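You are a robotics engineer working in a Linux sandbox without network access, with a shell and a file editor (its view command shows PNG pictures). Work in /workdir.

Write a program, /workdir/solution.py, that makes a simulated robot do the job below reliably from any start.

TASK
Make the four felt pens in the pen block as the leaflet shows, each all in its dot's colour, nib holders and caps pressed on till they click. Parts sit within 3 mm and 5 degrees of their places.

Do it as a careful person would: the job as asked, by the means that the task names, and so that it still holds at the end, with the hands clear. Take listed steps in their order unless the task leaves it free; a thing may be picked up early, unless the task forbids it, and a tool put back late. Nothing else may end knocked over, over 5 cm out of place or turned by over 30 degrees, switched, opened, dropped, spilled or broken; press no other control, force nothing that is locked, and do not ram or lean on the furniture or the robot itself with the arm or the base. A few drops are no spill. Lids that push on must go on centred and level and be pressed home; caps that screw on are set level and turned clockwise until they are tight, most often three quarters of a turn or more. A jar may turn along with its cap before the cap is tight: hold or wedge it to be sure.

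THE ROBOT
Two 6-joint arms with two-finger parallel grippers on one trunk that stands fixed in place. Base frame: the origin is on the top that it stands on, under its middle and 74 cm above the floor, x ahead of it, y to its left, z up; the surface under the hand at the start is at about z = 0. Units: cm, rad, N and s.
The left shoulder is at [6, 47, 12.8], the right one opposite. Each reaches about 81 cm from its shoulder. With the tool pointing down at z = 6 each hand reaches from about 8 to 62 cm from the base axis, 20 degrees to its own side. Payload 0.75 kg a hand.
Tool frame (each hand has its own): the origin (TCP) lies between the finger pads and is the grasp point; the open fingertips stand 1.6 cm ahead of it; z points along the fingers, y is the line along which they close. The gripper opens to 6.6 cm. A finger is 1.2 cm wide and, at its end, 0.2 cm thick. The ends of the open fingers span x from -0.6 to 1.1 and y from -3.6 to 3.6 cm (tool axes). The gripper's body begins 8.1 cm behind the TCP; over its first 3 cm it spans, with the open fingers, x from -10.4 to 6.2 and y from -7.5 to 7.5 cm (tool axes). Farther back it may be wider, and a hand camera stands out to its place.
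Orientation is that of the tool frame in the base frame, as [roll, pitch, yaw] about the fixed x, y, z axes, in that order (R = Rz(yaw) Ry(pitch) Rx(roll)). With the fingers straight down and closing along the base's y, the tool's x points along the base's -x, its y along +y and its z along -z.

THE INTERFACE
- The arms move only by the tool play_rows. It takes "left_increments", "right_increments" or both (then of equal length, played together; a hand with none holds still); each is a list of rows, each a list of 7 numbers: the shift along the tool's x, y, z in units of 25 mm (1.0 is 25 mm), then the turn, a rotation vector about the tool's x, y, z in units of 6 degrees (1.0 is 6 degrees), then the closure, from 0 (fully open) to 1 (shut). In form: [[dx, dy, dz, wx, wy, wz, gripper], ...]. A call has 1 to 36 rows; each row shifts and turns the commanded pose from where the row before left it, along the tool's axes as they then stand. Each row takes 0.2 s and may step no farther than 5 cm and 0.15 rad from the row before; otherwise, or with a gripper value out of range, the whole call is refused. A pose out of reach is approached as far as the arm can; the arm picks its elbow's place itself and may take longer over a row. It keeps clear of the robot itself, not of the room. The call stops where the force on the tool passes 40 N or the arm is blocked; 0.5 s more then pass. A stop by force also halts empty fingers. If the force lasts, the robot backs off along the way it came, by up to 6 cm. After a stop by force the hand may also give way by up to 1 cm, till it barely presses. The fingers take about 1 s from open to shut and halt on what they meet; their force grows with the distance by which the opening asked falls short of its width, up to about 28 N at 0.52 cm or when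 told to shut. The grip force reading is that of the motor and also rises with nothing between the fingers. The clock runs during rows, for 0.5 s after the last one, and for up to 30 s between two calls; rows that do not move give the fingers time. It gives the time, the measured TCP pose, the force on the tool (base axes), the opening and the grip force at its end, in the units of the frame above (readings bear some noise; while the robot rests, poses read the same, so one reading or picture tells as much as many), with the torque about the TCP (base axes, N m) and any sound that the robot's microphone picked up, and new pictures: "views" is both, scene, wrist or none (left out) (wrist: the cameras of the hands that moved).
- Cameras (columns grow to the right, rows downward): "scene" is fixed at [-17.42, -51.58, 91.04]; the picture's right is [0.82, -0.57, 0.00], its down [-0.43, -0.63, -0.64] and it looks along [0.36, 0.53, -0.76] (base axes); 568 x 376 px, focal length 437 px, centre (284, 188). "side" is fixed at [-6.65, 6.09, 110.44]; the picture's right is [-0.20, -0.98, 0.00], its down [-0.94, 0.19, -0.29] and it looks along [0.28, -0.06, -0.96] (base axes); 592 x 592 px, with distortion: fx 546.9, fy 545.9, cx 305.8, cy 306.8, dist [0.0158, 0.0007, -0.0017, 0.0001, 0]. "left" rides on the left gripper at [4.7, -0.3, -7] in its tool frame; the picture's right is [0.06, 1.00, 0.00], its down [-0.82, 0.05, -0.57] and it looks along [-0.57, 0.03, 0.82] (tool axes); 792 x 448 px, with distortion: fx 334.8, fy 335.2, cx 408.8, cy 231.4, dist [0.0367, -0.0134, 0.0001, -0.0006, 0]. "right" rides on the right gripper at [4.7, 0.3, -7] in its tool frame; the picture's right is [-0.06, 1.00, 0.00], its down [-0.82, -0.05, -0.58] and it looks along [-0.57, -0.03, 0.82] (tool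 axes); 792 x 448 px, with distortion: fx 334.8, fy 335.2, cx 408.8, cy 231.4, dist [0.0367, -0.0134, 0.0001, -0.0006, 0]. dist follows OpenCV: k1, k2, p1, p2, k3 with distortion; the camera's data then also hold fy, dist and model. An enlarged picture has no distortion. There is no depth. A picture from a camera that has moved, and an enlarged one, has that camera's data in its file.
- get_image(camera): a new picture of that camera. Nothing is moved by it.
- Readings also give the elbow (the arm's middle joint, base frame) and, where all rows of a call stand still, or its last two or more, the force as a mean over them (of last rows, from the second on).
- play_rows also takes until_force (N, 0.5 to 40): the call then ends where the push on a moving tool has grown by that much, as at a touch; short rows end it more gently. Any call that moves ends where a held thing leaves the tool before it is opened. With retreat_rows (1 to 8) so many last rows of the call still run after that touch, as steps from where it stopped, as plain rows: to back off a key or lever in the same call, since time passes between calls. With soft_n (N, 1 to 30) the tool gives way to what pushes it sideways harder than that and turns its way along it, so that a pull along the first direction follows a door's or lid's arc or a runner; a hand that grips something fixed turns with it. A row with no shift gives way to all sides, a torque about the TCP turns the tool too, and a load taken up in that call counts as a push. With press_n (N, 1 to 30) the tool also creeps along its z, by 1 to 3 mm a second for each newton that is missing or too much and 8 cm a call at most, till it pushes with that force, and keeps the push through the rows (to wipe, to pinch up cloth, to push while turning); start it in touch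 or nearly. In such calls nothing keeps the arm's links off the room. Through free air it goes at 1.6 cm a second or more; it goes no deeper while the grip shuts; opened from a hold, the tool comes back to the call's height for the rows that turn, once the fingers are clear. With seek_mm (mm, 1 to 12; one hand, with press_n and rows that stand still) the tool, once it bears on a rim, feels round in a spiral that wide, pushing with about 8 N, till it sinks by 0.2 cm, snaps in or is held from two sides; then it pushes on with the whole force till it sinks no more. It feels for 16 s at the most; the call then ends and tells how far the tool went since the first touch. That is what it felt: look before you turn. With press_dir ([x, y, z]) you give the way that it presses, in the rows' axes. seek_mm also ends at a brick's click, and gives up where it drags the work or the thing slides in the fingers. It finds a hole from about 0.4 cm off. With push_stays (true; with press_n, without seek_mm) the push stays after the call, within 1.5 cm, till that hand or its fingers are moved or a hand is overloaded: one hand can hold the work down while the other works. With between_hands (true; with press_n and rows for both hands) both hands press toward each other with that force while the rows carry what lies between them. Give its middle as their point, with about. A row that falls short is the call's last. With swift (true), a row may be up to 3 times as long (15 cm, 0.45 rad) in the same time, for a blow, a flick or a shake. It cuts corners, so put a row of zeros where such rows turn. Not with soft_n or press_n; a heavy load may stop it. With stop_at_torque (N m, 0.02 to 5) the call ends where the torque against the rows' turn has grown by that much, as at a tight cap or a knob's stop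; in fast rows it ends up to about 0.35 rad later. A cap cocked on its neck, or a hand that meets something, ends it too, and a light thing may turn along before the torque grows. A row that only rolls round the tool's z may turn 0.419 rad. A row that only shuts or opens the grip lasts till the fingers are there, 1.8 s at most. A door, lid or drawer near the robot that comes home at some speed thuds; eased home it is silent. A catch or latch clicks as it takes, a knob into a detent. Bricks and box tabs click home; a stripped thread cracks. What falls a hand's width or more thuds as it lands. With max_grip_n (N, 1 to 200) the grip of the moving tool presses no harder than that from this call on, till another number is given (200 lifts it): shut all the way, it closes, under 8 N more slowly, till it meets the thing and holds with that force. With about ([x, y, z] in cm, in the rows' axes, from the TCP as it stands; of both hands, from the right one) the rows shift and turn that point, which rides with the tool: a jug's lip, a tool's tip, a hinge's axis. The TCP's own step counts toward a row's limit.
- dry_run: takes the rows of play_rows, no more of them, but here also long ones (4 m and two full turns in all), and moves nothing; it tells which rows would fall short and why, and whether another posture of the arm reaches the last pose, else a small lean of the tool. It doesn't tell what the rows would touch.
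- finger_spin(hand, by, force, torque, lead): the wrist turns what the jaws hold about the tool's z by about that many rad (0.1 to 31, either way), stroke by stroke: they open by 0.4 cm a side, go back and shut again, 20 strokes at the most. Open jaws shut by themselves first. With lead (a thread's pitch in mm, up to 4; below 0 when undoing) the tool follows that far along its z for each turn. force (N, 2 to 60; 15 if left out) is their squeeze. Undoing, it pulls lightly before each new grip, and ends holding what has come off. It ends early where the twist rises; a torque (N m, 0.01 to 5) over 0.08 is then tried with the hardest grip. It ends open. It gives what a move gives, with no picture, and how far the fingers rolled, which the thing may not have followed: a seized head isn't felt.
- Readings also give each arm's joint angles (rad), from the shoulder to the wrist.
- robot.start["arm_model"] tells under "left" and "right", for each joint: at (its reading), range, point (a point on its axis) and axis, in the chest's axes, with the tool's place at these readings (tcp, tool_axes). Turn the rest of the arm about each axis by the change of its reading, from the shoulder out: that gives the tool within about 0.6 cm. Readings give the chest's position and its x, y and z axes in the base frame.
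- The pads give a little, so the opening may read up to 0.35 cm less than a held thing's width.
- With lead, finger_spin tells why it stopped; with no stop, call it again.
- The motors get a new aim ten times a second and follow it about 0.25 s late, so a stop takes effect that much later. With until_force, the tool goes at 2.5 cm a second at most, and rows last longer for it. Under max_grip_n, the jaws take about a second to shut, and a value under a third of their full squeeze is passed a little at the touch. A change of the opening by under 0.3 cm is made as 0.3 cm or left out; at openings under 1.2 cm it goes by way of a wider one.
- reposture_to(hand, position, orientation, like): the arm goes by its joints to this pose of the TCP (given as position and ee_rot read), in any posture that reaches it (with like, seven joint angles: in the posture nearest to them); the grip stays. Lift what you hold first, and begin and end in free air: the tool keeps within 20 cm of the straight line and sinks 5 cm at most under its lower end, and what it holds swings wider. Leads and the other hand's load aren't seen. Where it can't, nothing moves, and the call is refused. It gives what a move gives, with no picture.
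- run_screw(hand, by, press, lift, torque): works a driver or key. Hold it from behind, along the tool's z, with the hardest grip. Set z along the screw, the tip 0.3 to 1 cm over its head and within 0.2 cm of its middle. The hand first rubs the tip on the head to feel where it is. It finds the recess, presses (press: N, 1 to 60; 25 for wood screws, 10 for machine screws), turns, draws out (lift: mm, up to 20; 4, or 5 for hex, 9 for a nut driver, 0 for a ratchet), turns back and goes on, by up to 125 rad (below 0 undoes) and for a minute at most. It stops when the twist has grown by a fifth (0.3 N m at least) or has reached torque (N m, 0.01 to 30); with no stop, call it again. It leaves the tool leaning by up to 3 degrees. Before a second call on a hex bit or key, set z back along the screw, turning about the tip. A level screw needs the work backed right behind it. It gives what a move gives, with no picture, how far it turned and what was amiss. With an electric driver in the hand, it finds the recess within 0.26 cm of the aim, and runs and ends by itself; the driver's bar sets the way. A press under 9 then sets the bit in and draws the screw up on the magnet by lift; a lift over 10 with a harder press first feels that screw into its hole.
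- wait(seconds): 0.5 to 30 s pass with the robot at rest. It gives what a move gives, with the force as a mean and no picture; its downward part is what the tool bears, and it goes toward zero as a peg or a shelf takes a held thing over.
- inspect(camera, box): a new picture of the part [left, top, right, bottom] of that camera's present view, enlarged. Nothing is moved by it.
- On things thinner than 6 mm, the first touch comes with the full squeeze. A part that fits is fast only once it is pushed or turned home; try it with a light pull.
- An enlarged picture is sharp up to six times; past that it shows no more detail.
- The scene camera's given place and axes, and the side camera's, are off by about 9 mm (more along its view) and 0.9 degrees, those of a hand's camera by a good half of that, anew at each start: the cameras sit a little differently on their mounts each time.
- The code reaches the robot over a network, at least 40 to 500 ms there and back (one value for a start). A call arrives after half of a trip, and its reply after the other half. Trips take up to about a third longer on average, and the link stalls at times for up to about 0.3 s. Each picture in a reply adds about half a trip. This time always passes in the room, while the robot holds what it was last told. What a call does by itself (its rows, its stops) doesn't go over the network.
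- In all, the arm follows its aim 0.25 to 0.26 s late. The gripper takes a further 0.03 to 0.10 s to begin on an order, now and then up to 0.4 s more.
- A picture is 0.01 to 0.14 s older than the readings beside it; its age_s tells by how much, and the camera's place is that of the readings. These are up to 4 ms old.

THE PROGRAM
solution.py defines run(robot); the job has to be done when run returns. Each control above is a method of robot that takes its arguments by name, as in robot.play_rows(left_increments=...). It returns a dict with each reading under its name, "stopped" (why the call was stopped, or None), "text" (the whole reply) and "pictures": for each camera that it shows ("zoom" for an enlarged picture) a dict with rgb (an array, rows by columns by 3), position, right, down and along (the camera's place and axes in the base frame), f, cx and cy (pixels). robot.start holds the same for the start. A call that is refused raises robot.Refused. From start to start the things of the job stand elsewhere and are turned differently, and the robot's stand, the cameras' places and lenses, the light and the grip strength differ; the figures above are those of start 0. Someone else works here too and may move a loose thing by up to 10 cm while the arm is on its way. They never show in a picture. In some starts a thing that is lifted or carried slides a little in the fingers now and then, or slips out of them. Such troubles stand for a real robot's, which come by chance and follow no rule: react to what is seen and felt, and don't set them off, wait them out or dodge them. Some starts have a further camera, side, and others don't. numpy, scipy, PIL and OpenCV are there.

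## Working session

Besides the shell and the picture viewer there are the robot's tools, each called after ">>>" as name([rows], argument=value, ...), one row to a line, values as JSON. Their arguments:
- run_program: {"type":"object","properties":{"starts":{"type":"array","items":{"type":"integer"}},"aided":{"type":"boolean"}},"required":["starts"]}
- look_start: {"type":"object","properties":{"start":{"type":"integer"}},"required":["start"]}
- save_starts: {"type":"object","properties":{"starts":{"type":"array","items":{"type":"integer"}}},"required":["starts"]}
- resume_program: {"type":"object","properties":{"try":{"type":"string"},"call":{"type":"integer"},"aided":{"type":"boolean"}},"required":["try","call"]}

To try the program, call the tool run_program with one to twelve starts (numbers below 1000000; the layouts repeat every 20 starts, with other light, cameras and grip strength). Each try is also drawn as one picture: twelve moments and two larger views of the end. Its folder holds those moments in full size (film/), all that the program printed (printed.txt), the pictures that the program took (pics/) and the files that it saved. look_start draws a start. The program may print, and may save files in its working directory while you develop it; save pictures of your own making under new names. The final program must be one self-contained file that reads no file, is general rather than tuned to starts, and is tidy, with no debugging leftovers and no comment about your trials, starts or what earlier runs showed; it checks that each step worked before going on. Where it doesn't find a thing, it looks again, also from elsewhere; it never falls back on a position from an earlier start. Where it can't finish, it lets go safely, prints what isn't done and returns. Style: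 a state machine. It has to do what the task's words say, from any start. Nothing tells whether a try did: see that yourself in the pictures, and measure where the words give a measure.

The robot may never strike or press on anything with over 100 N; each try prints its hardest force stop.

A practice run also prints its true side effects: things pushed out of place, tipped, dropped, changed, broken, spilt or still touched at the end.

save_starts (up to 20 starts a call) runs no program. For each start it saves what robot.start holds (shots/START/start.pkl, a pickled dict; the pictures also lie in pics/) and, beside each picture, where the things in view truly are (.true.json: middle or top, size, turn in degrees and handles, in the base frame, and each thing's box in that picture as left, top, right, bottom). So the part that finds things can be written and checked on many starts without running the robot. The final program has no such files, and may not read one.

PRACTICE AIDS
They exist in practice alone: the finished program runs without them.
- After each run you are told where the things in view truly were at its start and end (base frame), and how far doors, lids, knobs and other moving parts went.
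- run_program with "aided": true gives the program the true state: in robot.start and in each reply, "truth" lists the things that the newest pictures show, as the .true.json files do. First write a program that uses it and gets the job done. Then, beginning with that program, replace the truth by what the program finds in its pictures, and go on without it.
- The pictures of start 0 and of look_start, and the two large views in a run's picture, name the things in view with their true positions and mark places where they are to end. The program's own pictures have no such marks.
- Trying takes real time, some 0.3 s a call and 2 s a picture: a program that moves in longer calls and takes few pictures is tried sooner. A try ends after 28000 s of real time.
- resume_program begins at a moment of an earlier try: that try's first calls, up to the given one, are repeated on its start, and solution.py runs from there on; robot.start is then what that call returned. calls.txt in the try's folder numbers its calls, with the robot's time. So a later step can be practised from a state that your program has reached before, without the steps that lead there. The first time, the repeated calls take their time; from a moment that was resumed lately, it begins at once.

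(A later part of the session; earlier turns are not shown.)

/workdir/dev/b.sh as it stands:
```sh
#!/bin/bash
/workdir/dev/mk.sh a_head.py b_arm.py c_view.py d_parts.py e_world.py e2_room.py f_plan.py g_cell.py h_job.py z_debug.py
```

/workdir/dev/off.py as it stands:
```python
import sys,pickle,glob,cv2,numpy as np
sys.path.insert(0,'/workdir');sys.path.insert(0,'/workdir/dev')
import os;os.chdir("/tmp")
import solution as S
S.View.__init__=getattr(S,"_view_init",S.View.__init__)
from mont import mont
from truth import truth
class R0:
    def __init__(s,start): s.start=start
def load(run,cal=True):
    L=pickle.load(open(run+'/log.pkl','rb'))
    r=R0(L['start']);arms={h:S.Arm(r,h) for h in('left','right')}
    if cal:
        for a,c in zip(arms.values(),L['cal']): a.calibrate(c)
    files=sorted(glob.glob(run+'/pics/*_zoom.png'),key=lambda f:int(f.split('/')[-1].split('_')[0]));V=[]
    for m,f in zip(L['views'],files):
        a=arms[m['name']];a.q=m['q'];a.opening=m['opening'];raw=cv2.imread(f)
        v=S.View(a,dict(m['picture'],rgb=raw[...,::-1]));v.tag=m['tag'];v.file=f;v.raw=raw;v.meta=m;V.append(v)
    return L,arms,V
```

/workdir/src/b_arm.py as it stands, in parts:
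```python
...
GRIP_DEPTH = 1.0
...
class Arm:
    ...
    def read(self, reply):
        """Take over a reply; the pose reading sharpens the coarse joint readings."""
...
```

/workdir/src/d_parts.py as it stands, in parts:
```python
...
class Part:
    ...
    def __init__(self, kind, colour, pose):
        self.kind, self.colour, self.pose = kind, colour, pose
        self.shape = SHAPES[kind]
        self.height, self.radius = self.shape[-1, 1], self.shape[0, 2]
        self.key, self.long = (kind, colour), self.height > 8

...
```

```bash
        """Take the part down to its seat, and push harder and harder till it clicks."""
        arm, part = self.hold.arm, self.part
        height = SEAT[part.kind]
        if part.kind == "core":
            height = TOP["core"] + 1.3 - self.hold.height
        clicks = arm.clicks
        arm.glide(self.over(height), 0.7, force=0)
        note("seat", self.tip() - height * UP, arm.load)
        if part.kind in PRESSED:
            for force in (4, 8, 12, 16, 20, 24, 28):
                if arm.clicks > clicks or arm.load > 32:
                    break
                arm.follow(np.tile(arm.solve(self.over(height)), (3, 1)), force)
                note("press", force, self.tip() - height * UP, arm.load, arm.clicks - clicks)
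            if arm.clicks > clicks:
                self.clicked.add(part.key)
            arm.follow(np.tile(arm.q, (2, 1)), 0)
            if part.key not in self.clicked:
                raise Setback(f"the {part} did not click")
        elif self.tip()[2] > height + 0.6:
            raise Setback(f"the {part} sticks on its way in")
        self.let_go()
        return self.check

    def check(self):
        """See that the part stays where it belongs."""
        part = self.seat(self.part)
        seen = part.copy(frame(origin=self.target + SEAT[part.kind] * UP))
        view = self.hold.arm.look(seen.ends)
        score = refine(seen, [view], (0.2, 0.2, 0.3, 0.015, 0.015), self.parts(), 0.5, self.hidden(part))
        error = seen.middle - self.target - (SEAT[part.kind] + part.height / 2) * UP
        note("check", score, error, seen.axis)
        if score < 0.3 or length(error) > 0.7:
            raise Setback(f"the {part} is not in its place")
        self.seated[part.key] = part
        return self.choose

    def hidden(self, part):
        return self.pen(part.colour)[2] + (RIM["core"] + 0.1 if part.kind == "core" else 3.2)

    def inspect(self):
        return None

    def recover(self):
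        """Get the hand free, then go on with the part if it is still held, else look again."""
        if self.room.chart is None:
            return self.prepare
        if self.holding() and self.part.key not in self.clicked:
            arm, held = self.hold.arm, self.held()
            over_pen = length((held.at(0) - self.pen(held.colour))[:2]) < 1.5
            rise = self.pen(held.colour)[2] + TOP[held.kind] + 1.5 - held.at(0)[2] if over_pen else 2
            self.loose.pop(held.key, None)
            arm.glide(shifted(arm.pose(), max(rise, 0) * UP), force=0)
            return self.lay_down if self.rest or self.setbacks[held.key] % 3 == 0 else self.align
        if self.in_hand is not None:
            self.let_go()
        self.part = self.hold = None
        self.views = self.views[-1:]
        return self.survey

    def finish(self):
        for arm in self.arms.values():
            self.travel(arm, PARKED)
        undone = [f"{colour} {kind}" for kind in KINDS for colour in COLOURS if (kind, colour) not in self.seated]
        print("Not done: " + ", ".join(undone) if undone else "All four pens are made.")


def run(robot):
    job = Job(robot)
    try:
        job.run()
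    finally:
        dump(job)


E
python3 - <<'E'
p='/workdir/src/e_world.py';s=open(p).read()
s=s.replace("self.floor = high[2] <= BOARD_TOP","self.floor, self.table = high[2] <= BOARD_TOP, high[2] <= 0")
s=s.replace("np.r_[q[0], -0.4, 1.5, q[3:]]","np.r_[q[0], FOLDED, q[3:]]").replace("q[1] + 0.4, 0, angle","q[1] - FOLDED[0], 0, angle")
open(p,'w').write(s)
p='/workdir/src/b_arm.py';s=open(p).read()
s=s.replace("PARKED = ","FOLDED = np.array([-0.4, 1.5])\nPARKED = ")
open(p,'w').write(s)
p='/workdir/src/z_debug.py';s=open(p).read()
a=s.index('def _send2');b=s.index('Arm.send = _send2')
s=s[:a]+'''def _send2(self, aims):
    q0 = self.q
    try: _send(self, aims)
    finally: MOVES.append(dict(name=self.name, q0=q0, q=self.q, aims=joints_for(inverse(self.base) @ np.array(aims)), text=self.text, force=self.force, v=len(VIEWS), tag=STATE[0]))
_listen = Arm.listen
def _listen2(self, reply):
    _listen(self, reply); self.text = reply.get('text', '')
    for h in re.findall('heard.*|.*leant.*', self.text): note(h)
Arm.listen = _listen2
'''+s[b:]
s=s.replace("(self.arm.name, self.hold.lean, self.hold.roll, self.hold.height)","(self.hold.arm.name, self.hold.lean, self.hold.roll, self.hold.height)")
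s=s.replace("        note('==', name, self.part if name not in ('choose', 'survey') else '', 'cpu %.0f' % time.process_time(),","        if name in ('pick', 'survey', 'lay_down', 'recover', 'inspect', 'finish'): note('==', name, self.part if name not in ('choose', 'survey') else '', 'cpu %.0f' % time.process_time(),")
s=s.replace("'place', 'press', 'check',","'align', 'insert', 'inspect', 'press', 'check',")
s=s.replace("VIEWS.append(dict(name=arm.name,","VIEWS.append(dict(target=j.target, name=arm.name,")
open(p,'w').write(s)
E
git -C /workdir status >/dev/null 2>&1; rm src/g_job.py src/f_job0.py src/x_lag.py; sed -i 's/g_job.py/g_cell.py h_job.py/' dev/b.sh; dev/b.sh
cat > dev/feas.py <<'E'
from off import *
import time
np.set_printoptions(precision=2,suppress=True,linewidth=200)
LY=pickle.load(open('/workdir/dev/layouts.pkl','rb'))
name={'barrel':'pen barrel','core':'ink core','holder':'nib holder','cap':'jumbo cap'}
class Ch:
    def at(s,p): return np.ones(len(p))
def world(i,rng):
    st=pickle.load(open(f'/workdir/shots/{i}/start.pkl','rb'));J=S.Job(R0(st));R=J.room
    T=truth(i);l=LY[i];R.block=np.r_[l['block'][0]+.7,l['block'][1],4,0];R.leaflet=l['leaflet'];R.mat=l['mat'];R.chart=Ch()
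    P=J.loose
    for k in S.KINDS:
        for c in S.COLOURS:
            t=T[c+' '+name[k]];p=S.Part(k,c,None);m=np.array(t['centre'])
            if k in('barrel','core') or m[2]>2.6: p.pose=S.frame(origin=[m[0],m[1],.8])
            else:
                rot=S.turn(2,rng.uniform(0,6.28))@S.turn(1,np.pi/2+(.19 if k=='holder' else 0))
                p.pose=S.frame(rot,m-rot[:,2]*p.height/2)
                p.pose[2,3]=(1.28 if k=='holder' else 1.05)+(.8 if m[2]>1.4 else 0)
            P[k,c]=p
    xy=np.array([p.middle[:2] for (k,c),p in P.items() if k in('barrel','core')])
    d=np.mean([P['barrel',c].middle-P['core',c].middle for c in S.COLOURS],0)
    R.rack=np.r_[xy.mean(0),np.arctan2(d[1],d[0])];R.walls=(R.block[0]+40.5,R.block[1]-68)
    return J
if __name__=='__main__':
  N=[];S.note=lambda *a:N.append(a)
  for i in map(int,sys.argv[1:]):
    J=world(i,np.random.default_rng(i));out=[];t0=time.time()
    while J.due() and len(out)<24:
        try: J.choose()
        except S.Setback as e:
            out.append('STUCK');k=J.due()[0];J.seated[k]=J.seat(J.loose.pop(k));continue
        h=J.hold;out.append('%s%d%s%.0f%s'%(h.arm.name[0],h.lean,'^' if h.roll else '_',min(N[-1][1]),'*' if J.rest else ''))
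        if J.rest: J.loose[J.part.key]=J.rest
        else: J.seated[J.part.key]=J.seat(J.loose.pop(J.part.key))
    print('%2d'%i,J.room.block[:2].round(),' '.join(out),'%.0fs'%(time.time()-t0),flush=True)
E
cd dev; (timeout 560 python3 feas.py 0 1 2 3 4 5 6 7 8 9 > /tmp/f1.txt 2>&1 &) ; timeout 560 python3 feas.py 19 10 11 12 13 14 15 16 17 18 > /tmp/f2.txt 2>&1; cat /tmp/f1.txt /tmp/f2.txt
```

```text
1828 ../solution.py
Traceback (most recent call last):
  File "/workdir/dev/feas.py", line 30, in <module>
    try: J.choose()
         ~~~~~~~~^^
  File "/workdir/solution.py", line 1820, in g
    return f(self)
  File "/workdir/solution.py", line 1504, in choose
    ways.append((*self.direct_way(part), part, None))
                  ~~~~~~~~~~~~~~~^^^^^^
  File "/workdir/solution.py", line 1349, in direct_way
    for hold in fitting_holds(arm, part)])
                ~~~~~~~~~~~~~^^^^^^^^^^^
  File "/workdir/solution.py", line 1180, in fitting_holds
    for hold in holds(arm, part, (0, 15, 25, 35, 45, 55, 65, 78)):
                ~~~~~^^^^^^^^^^^^^^^^^^^^^^^^^^^^^^^^^^^^^^^^^^^^
  File "/workdir/solution.py", line 1171, in holds
    depths = (GRIP_DEPTH,) if part.standing else (GRIP_DEPTH, 1.25, 1.5)[part.radius < 1:][:2]
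                                                 ~~~~~~~~~~~~~~~~~~~~~~~^^^^^^^^^^^^^^^^^^
TypeError: slice indices must be integers or None or have an __index__ method
```

```bash
cd /workdir; python3 - <<'E'
p='/workdir/src/f_plan.py';s=open(p).read()
s=s.replace("(GRIP_DEPTH,) if part.standing else (GRIP_DEPTH, 1.25, 1.5)[part.radius < 1:][:2]","(GRIP_DEPTH,) if part.standing else (1.4, 1.55) if part.kind == \"core\" else (1.0, 1.25)")
open(p,'w').write(s)
E
dev/b.sh; cd dev; export OMP_NUM_THREADS=1; (timeout 560 python3 feas.py 0 1 2 3 4 5 6 7 8 9 > /tmp/f1.txt 2>&1 &) ; timeout 560 python3 feas.py 19 10 11 12 13 14 15 16 17 18 > /tmp/f2.txt 2>&1; sleep 10; cat /tmp/f1.txt /tmp/f2.txt
```

```text
1828 ../solution.py
Traceback (most recent call last):
  File "/workdir/dev/feas.py", line 30, in <module>
    try: J.choose()
         ~~~~~~~~^^
  File "/workdir/solution.py", line 1820, in g
    return f(self)
  File "/workdir/solution.py", line 1511, in choose
    cost, hold, rest = self.detour(part, picks)
                       ~~~~~~~~~~~^^^^^^^^^^^^^
  File "/workdir/solution.py", line 1370, in detour
    rests = list(stances(part.kind, part.colour, 0.0, 12))[part.long:]
            ~~~~~~~~~~~~~~~~~~~~~~~~~~~~~~~~~~~~~~~~~~~~~~^^^^^^^^^^^^
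TypeError: slice indices must be integers or None or have an __index__ method
Traceback (most recent call last):
  File "/workdir/dev/feas.py", line 30, in <module>
    try: J.choose()
         ~~~~~~~~^^
  File "/workdir/solution.py", line 1820, in g
    return f(self)
  File "/workdir/solution.py", line 1511, in choose
    cost, hold, rest = self.detour(part, picks)
                       ~~~~~~~~~~~^^^^^^^^^^^^^
  File "/workdir/solution.py", line 1370, in detour
    rests = list(stances(part.kind, part.colour, 0.0, 12))[part.long:]
            ~~~~~~~~~~~~~~~~~~~~~~~~~~~~~~~~~~~~~~~~~~~~~~^^^^^^^^^^^^
TypeError: slice indices must be integers or None or have an __index__ method
```

```bash
cd /workdir; sed -i 's/self.key, self.long = (kind, colour), self.height > 8/self.key, self.long = (kind, colour), kind in ("barrel", "core")/' src/d_parts.py; dev/b.sh; cd dev; export OMP_NUM_THREADS=1; (timeout 560 python3 feas.py 0 1 2 3 4 5 6 7 8 9 > /tmp/f1.txt 2>&1 &) ; timeout 560 python3 feas.py 19 10 11 12 13 14 15 16 17 18 > /tmp/f2.txt 2>&1; sleep 10; cat /tmp/f1.txt /tmp/f2.txt
```

```text
1828 ../solution.py
 0 [27.00  4.00] l0_1 l0_1 l0_1 l0_1 l15_2 l0_1 l0_1 l0_1 r45^4 r15^2 r105^8* l55^4 l105_9* r45^3 r35^3 r35^3 r15^1 r65^4 17s
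 1 [26.00  0.00] l15_2 l0_1 l0_1 l0_1 l15_2 l15_2 l0_1 l0_1 r15^2 r15^2 r45^3 r90_8* l65^4 r45_5 r15^1 r35^2 r45^4 13s
 2 [29.00  0.00] l15_2 l0_1 l0_1 l0_1 l25_2 l15_2 l0_1 l0_1 r65^7 r15^1 r55^4 r45^3 r45^4 r15^1 r15^1 r45^4 7s
 3 [27.00  4.00] l0_1 l0_1 l0_1 l0_1 l15_2 l0_1 l0_1 l0_1 r45^7 r15^2 r15^1 r65^4 r35^2 r15^1 r65^5 r55^3 6s
 4 [32.00  6.00] l15_1 l0_1 l0_1 l0_1 l15_1 l0_1 l0_1 l0_1 r78^6 r65^4 r105^7* l55^4 r120^8* l55^4 r55^5 r25^2 r15^1 r65^4 14s
 5 [ 33.00 -11.00] l45_4 r35_2 l25_2 l15_1 r65^5 l65^5 r25_2 l25_2 r65^6 r15^2 r15^1 r45^2 r15^1 r0_1 r45^3 r105^7* l45^3 12s
 6 [28.00  1.00] l15_2 l0_1 l0_1 l0_1 l25_2 l15_2 l0_1 l0_2 r15^2 r15^2 r55^3 r120^8* l55^5 r55^5 r35^2 r35^3 r105^8* l45^4 14s
 7 [33.00  4.00] l15_1 l0_1 l0_1 l0_1 l15_2 l15_1 l0_1 l0_1 r45^4 r15^1 r65^4 r45^9 r35^3 r25^1 r15^1 r55^4 11s
 8 [33.00  7.00] l0_1 l0_1 l0_1 l0_1 l15_1 l0_1 l0_1 l0_1 r45^4 r55^4 r55^4 r45^2 r35^6 r45^4 r35^3 r65^4 6s
19 [ 33.00 -15.00] l55^5 r25_2 l35_2 l25_2 r25_2 l65^5 r15_2 l25_2 r55^5 r55^4 r55^3 r45^10 r45^4 r35^3 r35^4 r78^5 11s
10 [27.00 -0.00] l15_2 l0_1 l0_1 l0_1 l25_2 l15_2 l0_1 l0_1 r45^4 r55^4 r55^3 r45^10 r45^5 r15^1 r35^2 r135_8* l45^4 11s
11 [27.00 -6.00] l25_2 l15_2 l0_1 l0_1 r65^5 l25_2 l15_2 l0_2 r55^5 r45^3 r105^8* r45^4 r105^9* r55^4 r55^6 r15^1 r65^4 r120_8* l45^4 19s
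12 [ 29.00 -10.00] l35_3 l25_2 l15_2 l15_1 r65^6 l65^5 l25_2 l15_2 r55^4 r15^2 r15^1 r45^3 r55^6 r55^3 r15^1 r65^4 6s
13 [28.00 -0.00] l15_2 l0_1 l0_1 l0_1 l25_2 l15_2 l0_1 l0_1 r45^4 r15^1 r15^2 r45^5 r35^3 r15^1 r15^1 r105_8* l35^3 9s
14 [34.00 -2.00] l25_2 l15_1 l0_1 l0_1 l25_3 l25_2 l15_1 l0_1 r45^5 r45^3 r105_8* r55^4 STUCK r35^3 r15^1 r65^4 r35^2 12s
15 [33.00  3.00] l15_1 l0_1 l0_1 l0_1 l25_2 l15_1 l0_1 l0_1 r45^5 r55^4 r15^1 r78^6 r35^2 r65^5 r45^4 r55^4 5s
16 [33.00  4.00] l15_2 l0_1 l0_1 l0_1 l15_2 l15_1 l0_1 l0_1 r45^5 r65^7 r15^2 r65^4 l65^4 r55^5 r15^1 r45^3 6s
17 [ 32.00 -11.00] l45_4 r35_2 l25_2 l15_1 r65^5 l65^5 l25_2 l15_2 r45^3 r15^1 r65^5 r78^12 r55^4 r45^6 r35^3 r78^5 9s
18 [33.00 -7.00] l35_2 l25_2 l15_1 l0_1 l45^7 l25_2 l25_2 l15_1 r55^6 r0_1 r45^3 r55^4 r35^2 r45^3 r65^4 r35^2 6s
```

>>> run_program(starts=[0])

```text
start 0: the program ran to its end; ended at 1014 s after 597 calls; force stops 0; side effects: nib yellow is still touched; picture: runs/014_start0/film.png
truly, at the start (base frame, cm): red pen barrel middle [30.2, 34.3, 5.3], turned -82.0 degrees; red ink core middle [22.6, 38.3, 5.7], turned -82.0 degrees; yellow pen barrel middle [28.8, 44.2, 5.3], turned -82.0 degrees; yellow ink core middle [23.9, 28.4, 5.7], turned -82.0 degrees; green pen barrel middle [30.9, 29.4, 5.3], turned -82.0 degrees; green ink core middle [21.9, 43.3, 5.7], turned -82.0 degrees; blue pen barrel middle [29.5, 39.3, 5.3], turned -82.0 degrees; blue ink core middle [23.3, 33.4, 5.7], turned -82.0 degrees; red nib holder middle [35.1, -10.6, 0.9], turned 151.0 degrees; red jumbo cap middle [15.3, -13.4, 1.1], turned 97.0 degrees; yellow nib holder middle [23.8, -22.9, 1.6], turned 100.0 degrees; yellow jumbo cap middle [32.6, -33.9, 1.8],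 turned 0.0 degrees; green nib holder middle [23.5, -30.5, 3.1], turned -90.0 degrees; green jumbo cap middle [30.5, -25.5, 2.8], turned -90.0 degrees; blue nib holder middle [33.6, 10.3, 0.8], turned 147.0 degrees; blue jumbo cap middle [37.6, -18.1, 1.1], turned 57.0 degrees
truly, at the end (base frame, cm): red pen barrel middle [27.4, 11.7, 5.5], turned 18.0 degrees; red ink core middle [27.4, 11.6, 6.3], turned 125.0 degrees; yellow pen barrel middle [42.3, 33.1, 1.0], turned 120.0 degrees; yellow ink core middle [44.4, 34.3, 0.9], turned -60.0 degrees; green pen barrel middle [27.5, 2.1, 5.5], turned 47.0 degrees; green ink core middle [27.4, 2.2, 6.3], turned -102.0 degrees; blue pen barrel middle [27.4, -2.6, 5.5], turned 135.0 degrees; blue ink core middle [27.4, -2.6, 6.3], turned -16.0 degrees; red nib holder middle [27.4, 11.6, 11.3], turned 53.0 degrees; red jumbo cap middle [15.3, -13.4, 1.1], turned 97.0 degrees; yellow nib holder middle [23.8, 47.1, 33.4], turned 31.0 degrees; yellow jumbo cap middle [32.6, -33.9, 1.9], turned 0.0 degrees; green nib holder middle [27.5, 2.2, 11.3], turned 170.0 degrees; green jumbo cap middle [30.5, -25.5, 2.8], turned -90.0 degrees; blue nib holder middle [27.5, -2.7, 11.3], turned -25.0 degrees; blue jumbo cap middle [37.6, -18.1, 1.1], turned 57.0 degrees
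Setback: the blue core does not go in.
Setback: the blue core does not go in.
Setback: the yellow holder does not go in.
Setback: the yellow barrel is not where it was.
Setback: the yellow barrel is not where it was.
Setback: the left arm has no clear path.
Setback: the left arm has no clear path.
Setback: the left arm has no clear path.
Setback: the left arm has no clear path.
Setback: the left arm has no clear path.
Setback: the left arm has no clear path.
Setback: the left arm has no clear path.
Setback: the left arm has no clear path.
Setback: the left arm has no clear path.
Setback: the left arm has no clear path.
Setback: the left arm has no clear path.
Setback: the left arm has no clear path.
Setback: the left arm has no clear path.
Setback: the left arm has no clear path.
Setback: the left arm has no clear path.
Setback: the left arm has no clear path.
Setback: the left arm has no clear path.
Setback: the left arm has no clear path.
Setback: the left arm cannot follow that line.
Setback: the left arm cannot follow that line.
Setback: the left arm cannot follow that line.
Setback: the left arm cannot follow that line.
Setback: the left arm cannot follow that line.
Setback: the left arm cannot follow that line.
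Setback: the left arm cannot follow that line.
Setback: the left arm cannot follow that line.
Setback: the left arm cannot follow that line.
Setback: the left arm cannot follow that line.
Setback: the left arm cannot follow that line.
Setback: the left arm cannot follow that line.
Setback: the left arm cannot follow that line.
Setback: the left arm cannot follow that line.
Setback: the left arm cannot follow that line.
Setback: the left arm cannot follow that line.
Setback: the left arm cannot follow that line.
Not done: yellow holder, red cap, yellow cap, green cap, blue cap
```

```bash
cd /workdir; cut -c1-150 runs/014_start0/notes.txt | awk '/holder/{f=1} f||/==|SETB|poke|check/' | head -190
```

```text
v16 == survey  cpu 6 
v25 == pick blue barrel cpu 18 left lean 0 roll 0 h 7.0
v30 poke [-0.02  0.02  0.27] [ 0.00 -0.03 -0.99] 2.20
v31 check 0.71 [-0.08  0.04 -0.22] [0.00 0.00 1.00]
v31 == pick green barrel cpu 19 left lean 0 roll 0 h 7.0
v36 poke [-0.05 -0.03  0.50] [ 0.08  0.06 -0.91] 2.50
v37 check 0.68 [ 0.06  0.13 -0.34] [ 0.01 -0.02  1.00]
v37 == pick yellow barrel cpu 21 left lean 0 roll 0 h 7.0
v42 poke [-0.01 -0.00  0.35] [ 0.03 -0.01 -0.67] 2.30
v43 check 0.77 [ 0.01 -0.01 -0.14] [0.00 0.00 1.00]
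v43 == pick red barrel cpu 22 left lean 0 roll 0 h 7.0
v48 poke [-0.05 -0.02  0.29] [-0.04 -0.02 -0.75] 2.80
v49 check 0.90 [-0.05  0.08 -0.17] [-0.00  0.00  1.00]
v49 == pick blue core cpu 22 left lean 15 roll 0 h 8.9
v54 poke [ 0.19 -0.13  0.59] [ 0.12 -0.23  0.03] 5.90
v55 poke [0.00 0.04 0.25] [-0.05 -0.39 -0.01] 10.30
v56 poke [ 0.17 -0.03  0.59] [ 0.13 -0.20  0.04] 5.50
v57 poke [-0.00  0.11  0.24] [-0.01 -0.08  0.06] 5.40
v58 poke [-0.13  0.11  0.33] [-0.26 -0.32  0.01] 8.90
v59 poke [-0.11 -0.01  0.36] [-0.20 -0.34  0.06] 5.20
v60 poke [ 0.04 -0.11  0.39] [-0.01 -0.36  0.05] 6.40
v61 SETBACK the blue core does not go in
v61 == recover blue core cpu 23 
v64 poke [-0.02 -0.04  0.37] [-0.18 -0.22  0.01] 5.50
v65 poke [ 0.00 -0.04  0.62] [-0.16 -0.20 -0.01] 5.50
v66 poke [0.14 0.03 0.35] [ 0.04 -0.23 -0.02] 5.60
v67 poke [0.04 0.07 0.37] [ 0.07 -0.01 -0.01] 4.30
v68 poke [-0.10  0.13  0.48] [-0.27 -0.42 -0.08] 12.40
v69 poke [-0.10 -0.05  0.40] [-0.24 -0.31 -0.02] 5.10
v70 poke [ 0.02 -0.13  0.41] [ 0.02 -0.33 -0.03] 5.50
v71 SETBACK the blue core does not go in
v71 == recover blue core cpu 24 
v74 poke [-0.01  0.02  0.32] [-0.08 -0.15 -0.04] 5.70
v75 poke [-0.01  0.02  0.39] [-0.22 -0.32 -0.07] 10.10
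v76 poke [0.11 0.03 0.36] [ 0.11  0.02 -0.78] 2.30
v77 check 1.00 [-0.10 -0.11  0.20] [-0.00 -0.00  1.00]
v77 == pick green core cpu 24 left lean 0 roll 0 h 8.9
v82 poke [-0.02 -0.04  0.39] [-0.06  0.05 -0.81] 3.10
v83 check 0.93 [-0.03  0.17  0.16] [-0.00  0.00  1.00]
v83 == pick yellow core cpu 25 left lean 0 roll 0 h 8.9
v88 poke [0.02 0.06 0.44] [-0.01  0.06 -0.79] 2.30
v89 check 1.00 [0.03 0.06 0.07] [0.00 0.00 1.00]
v89 == pick red core cpu 26 left lean 0 roll 0 h 8.9
v94 poke [ 0.01 -0.02  0.46] [-0.07  0.02 -0.78] 1.50
v95 check 0.90 [-0.03  0.04  0.19] [-0.00  0.00  1.00]
v95 == pick red holder cpu 27 left lean 65 roll 3 h 1.1
v96 pick 0.96 [-0.03 -0.08  0.05] [-0.85  0.48 -0.21]
v97 pick 0.96 [-0.04 -0.07  0.07] [-0.85  0.48 -0.21]
v97 grip 1.91 [-0.11  0.00  0.01]
v97 lookouts [3.06 7.39] 0.68 [0.00 8.00] 0.68
v98 held 0.75 1 [-0.03 -0.02 -0.03  0.01  0.01  0.00]
v99 held 0.67 1 [ 0.00  0.01 -0.03  0.00  0.01  0.00]
v99 pen 0.75 [-0.12  0.20 -0.17] [ 0.01 -0.00  1.00]
v100 held 0.64 1 [ 0.02  0.00  0.02  0.00 -0.01  0.00]
v100 poke [0.02 0.01 0.44] [-0.00 -0.17 -0.39] 6.00
v100 seat [-0.01 -0.17  0.41] 6.30
v100 press 4 [ 0.09 -0.16  0.30] 7.60 0
v100 press 8 [ 0.07 -0.10  0.15] 11.50 0
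v100 press 12 [ 0.09 -0.08  0.12] 12.10 0
v100 heard: snap
v100 press 16 [-0.09  0.14 -0.20] 13.40 1
v101 check 1.00 [ 0.09 -0.20 -0.06] [ 0.01 -0.01  1.00]
v101 ways [15.5, 1.5]
v101 == pick green holder cpu 28 right lean 15 roll 3 h 1.1
v102 pick 0.75 [0.04 0.14 0.13] [-0.00 -0.00  1.00]
v103 pick 0.75 [ 0.03  0.14 -0.07] [-0.01 -0.01  1.00]
v103 grip 1.91 [-0.05  0.00 -0.01]
v103 lookouts [-0.77 -1.85] 0.92 [ 2.77 -1.15] 0.88
v104 held 0.72 1 [-0.04  0.00  0.07 -0.00 -0.03 -0.00]
v105 held 0.70 1 [ 0.00  0.02 -0.07  0.00 -0.03 -0.00]
v105 pen 0.81 [-0.10  0.06 -0.07] [-0.01  0.03  1.00]
v106 held 0.57 21 [ 0.29 -0.04  0.22 -0.01 -0.03  0.00]
v106 poke [-0.01 -0.07  0.42] [0.03 0.38 0.01] 11.30
v107 poke [0.04 0.01 0.47] [ 0.06  0.23 -0.39] 9.90
v107 seat [0.06 0.13 0.38] 8.70
v107 press 4 [0.07 0.14 0.37] 10.50 0
v107 press 8 [0.04 0.04 0.32] 12.10 0
v107 heard: snap
v107 press 12 [ 0.02  0.15 -0.07] 14.40 1
v108 check 0.86 [ 0.11  0.01 -0.11] [0.00 0.01 1.00]
v108 ways [inf, inf, 9.3, 8.5]
v108 == pick blue holder cpu 35 left lean 120 roll 0 h 1.1
v109 pick 0.99 [-0.03 -0.01 -0.05] [-0.92 -0.35 -0.19]
v110 pick 0.96 [-0.04 -0.02 -0.06] [-0.92 -0.35 -0.19]
v110 grip 1.89 [0.02 0.00 0.01]
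v110 == lay_down blue holder cpu 35 
v111 held 0.79 1 [-0.11  0.02  0.08 -0.00 -0.01 -0.00]
v111 ways [inf, 4.5]
v111 == pick blue holder cpu 35 right lean 55 roll 3 h 1.1
v112 pick 0.82 [ 0.05  0.14 -0.01] [ 0.02 -0.98 -0.19]
v113 pick 0.78 [ 0.06  0.22 -0.06] [ 0.02 -0.98 -0.19]
v113 grip 1.89 [0.30 0.00 0.16]
v113 lookouts [ 2.30 -5.54] 0.76 [-0.00 -8.00] 0.68
v114 held 0.55 21 [ 0.47  0.06 -0.46 -0.01 -0.07 -0.00]
v115 held 0.68 1 [ 0.08  0.01 -0.13 -0.00  0.02  0.00]
v115 pen 0.65 [-0.15  0.00 -0.21] [-0.00 -0.00  1.00]
v116 held 0.63 1 [ 0.03  0.02 -0.10 -0.00  0.01 -0.00]
v116 poke [-0.02  0.13  0.69] [-0.07  0.38  0.49] 16.30
v117 poke [-0.06 -0.01  0.50] [-0.07  0.50  0.46] 15.20
v118 poke [0.11 0.05 0.50] [0.05 0.48 0.42] 15.30
v119 poke [0.04 0.12 0.52] [-0.03  0.53  0.41] 16.10
v120 poke [-0.14  0.08  0.44] [-0.13  0.14 -0.89] 6.30
v120 seat [-0.02 -0.04 -0.09] -1.00
v120 press 4 [-0.04 -0.06 -0.17] 4.00 0
v120 press 8 [-0.00 -0.08 -0.31] 9.90 0
v120 press 12 [ 0.02 -0.09 -0.33] 7.70 0
v120 press 16 [-0.00 -0.14 -0.33] 8.30 0
v120 press 20 [-0.00 -0.23 -0.43] 10.40 0
v120 press 24 [-0.01 -0.24 -0.44] 14.20 0
v120 heard: snap
v120 press 28 [-0.04 -0.28 -0.77] 15.90 1
v121 check 0.94 [0.15 0.06 0.03] [0.03 0.02 1.00]
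v121 ways [inf, 9.3]
v121 == pick yellow holder cpu 40 right lean 120 roll 0 h 0.8
v122 pick 0.99 [0.05 0.02 0.09] [-0.88  0.43 -0.20]
v123 pick 0.98 [0.05 0.03 0.09] [-0.88  0.43 -0.20]
v123 grip 1.89 [0.08 0.00 0.03]
v123 == lay_down yellow holder cpu 40 
v124 held 0.94 1 [-0.02 -0.02  0.09  0.00 -0.01 -0.00]
v124 ways [5.0]
v124 == pick yellow holder cpu 41 left lean 55 roll 3 h 1.1
v125 pick 0.85 [-0.14 -0.03 -0.12] [-0.00  0.98 -0.19]
v126 pick 0.81 [-0.14 -0.05 -0.12] [ 0.00  0.98 -0.19]
v126 grip 1.89 [0.19 0.00 0.09]
v126 lookouts [ 0.77 -1.85] -0.08 [-3.18 -3.18] -0.18
v127 held 0.82 1 [-0.18 -0.02 -0.13  0.01  0.05  0.00]
v128 held 0.82 1 [-0.02 -0.01  0.05  0.00  0.00  0.00]
v128 pen 0.98 [-0.15  0.06 -0.02] [-0.00  0.00  1.00]
v129 held 0.54 21 [-0.06  0.01  0.11  0.00 -0.01 -0.00]
v129 poke [ 0.06 -0.03  0.40] [ 0.19 -0.12 -0.33] 6.10
v130 poke [ 0.04 -0.01  0.44] [ 0.11 -0.16 -0.33] 6.90
v131 poke [0.11 0.00 0.35] [ 0.19 -0.16 -0.33] 5.40
v132 poke [-0.08  0.22  0.31] [ 0.16 -0.05 -0.34] 6.80
v133 poke [-0.08  0.13  0.34] [-0.02 -0.04 -0.31] 5.60
v134 poke [-0.10 -0.08  0.47] [-0.03 -0.13 -0.36] 7.40
v135 poke [ 0.10 -0.14  0.43] [ 0.13 -0.27 -0.33] 6.40
v136 SETBACK the yellow holder does not go in
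v136 == recover yellow holder cpu 42 
v136 lookouts [-0.00 -2.00] -0.08 [-0.00 -2.00] -0.08
v137 held 0.63 1 [-0.05 -0.00 -0.10 -0.00  0.03 -0.00]
v138 held 0.69 1 [-0.01  0.00  0.04 -0.00 -0.01 -0.00]
v138 pen 0.03 [-0.09 -0.17  0.01] [0.00 0.00 1.00]
v138 SETBACK the yellow barrel is not where it was
v138 == recover yellow holder cpu 42 
v138 lookouts [-0.00 -2.00] -0.08 [-0.00 -2.00] -0.08
v139 held 0.67 1 [-0.02 -0.01 -0.05 -0.00  0.01 -0.00]
v140 held 0.68 1 [ 0.00  0.00 -0.03  0.00  0.01  0.00]
v140 pen 0.02 [ 0.06 -0.19  0.01] [-0.00  0.00  1.00]
v140 SETBACK the yellow barrel is not where it was
v140 == recover yellow holder cpu 43 
v140 == lay_down yellow holder cpu 43 
v141 held 0.69 1 [-0.02  0.02  0.08  0.00 -0.01  0.00]
v141 SETBACK the left arm has no clear path
v141 == recover yellow holder cpu 45 
v141 == lay_down yellow holder cpu 45 
v142 held 0.73 1 [-0.02  0.00  0.05  0.00 -0.01  0.00]
v142 SETBACK the left arm has no clear path
v142 == recover yellow holder cpu 45 
v142 == lay_down yellow holder cpu 45 
v143 held 0.71 1 [-0.01  0.00  0.02  0.00 -0.00  0.00]
v143 SETBACK the left arm has no clear path
v143 == recover yellow holder cpu 46 
v143 == lay_down yellow holder cpu 46 
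v144 held 0.75 1 [-0.01  0.00  0.03  0.00 -0.01 -0.00]
v144 SETBACK the left arm has no clear path
v144 == recover yellow holder cpu 46 
v144 == lay_down yellow holder cpu 46 
v145 held 0.81 1 [-0.00  0.00  0.01 -0.00 -0.00 -0.00]
v145 SETBACK the left arm has no clear path
v145 == recover yellow holder cpu 47 
v145 == lay_down yellow holder cpu 47 
v146 held 0.79 1 [-0.01  0.00  0.03  0.00 -0.00 -0.00]
v146 SETBACK the left arm has no clear path
v146 == recover yellow holder cpu 47 
v146 == lay_down yellow holder cpu 47 
v147 held 0.76 1 [-0.00 -0.00  0.01 -0.00 -0.00 -0.00]
v147 SETBACK the left arm has no clear path
v147 == recover yellow holder cpu 47 
v147 == lay_down yellow holder cpu 47 
v148 held 0.76 1 [ 0.00 -0.00 -0.00 -0.00 -0.00 -0.00]
v148 SETBACK the left arm has no clear path
v148 == recover yellow holder cpu 48 
v148 == lay_down yellow holder cpu 48 
v149 held 0.77 1 [-0.00 -0.00  0.01 -0.00 -0.00 -0.00]
v149 SETBACK the left arm has no clear path
v149 == recover yellow holder cpu 48 
v149 == lay_down yellow holder cpu 48 
v150 held 0.75 1 [-0.00 -0.00 -0.01 -0.00  0.00 -0.00]
v150 SETBACK the left arm has no clear path
v150 == recover yellow holder cpu 48 
```

```bash
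cd /workdir/dev; python3 ov.py 014_start0 52-55,113-116,104,106 0.8
```

```text
(no output)
```

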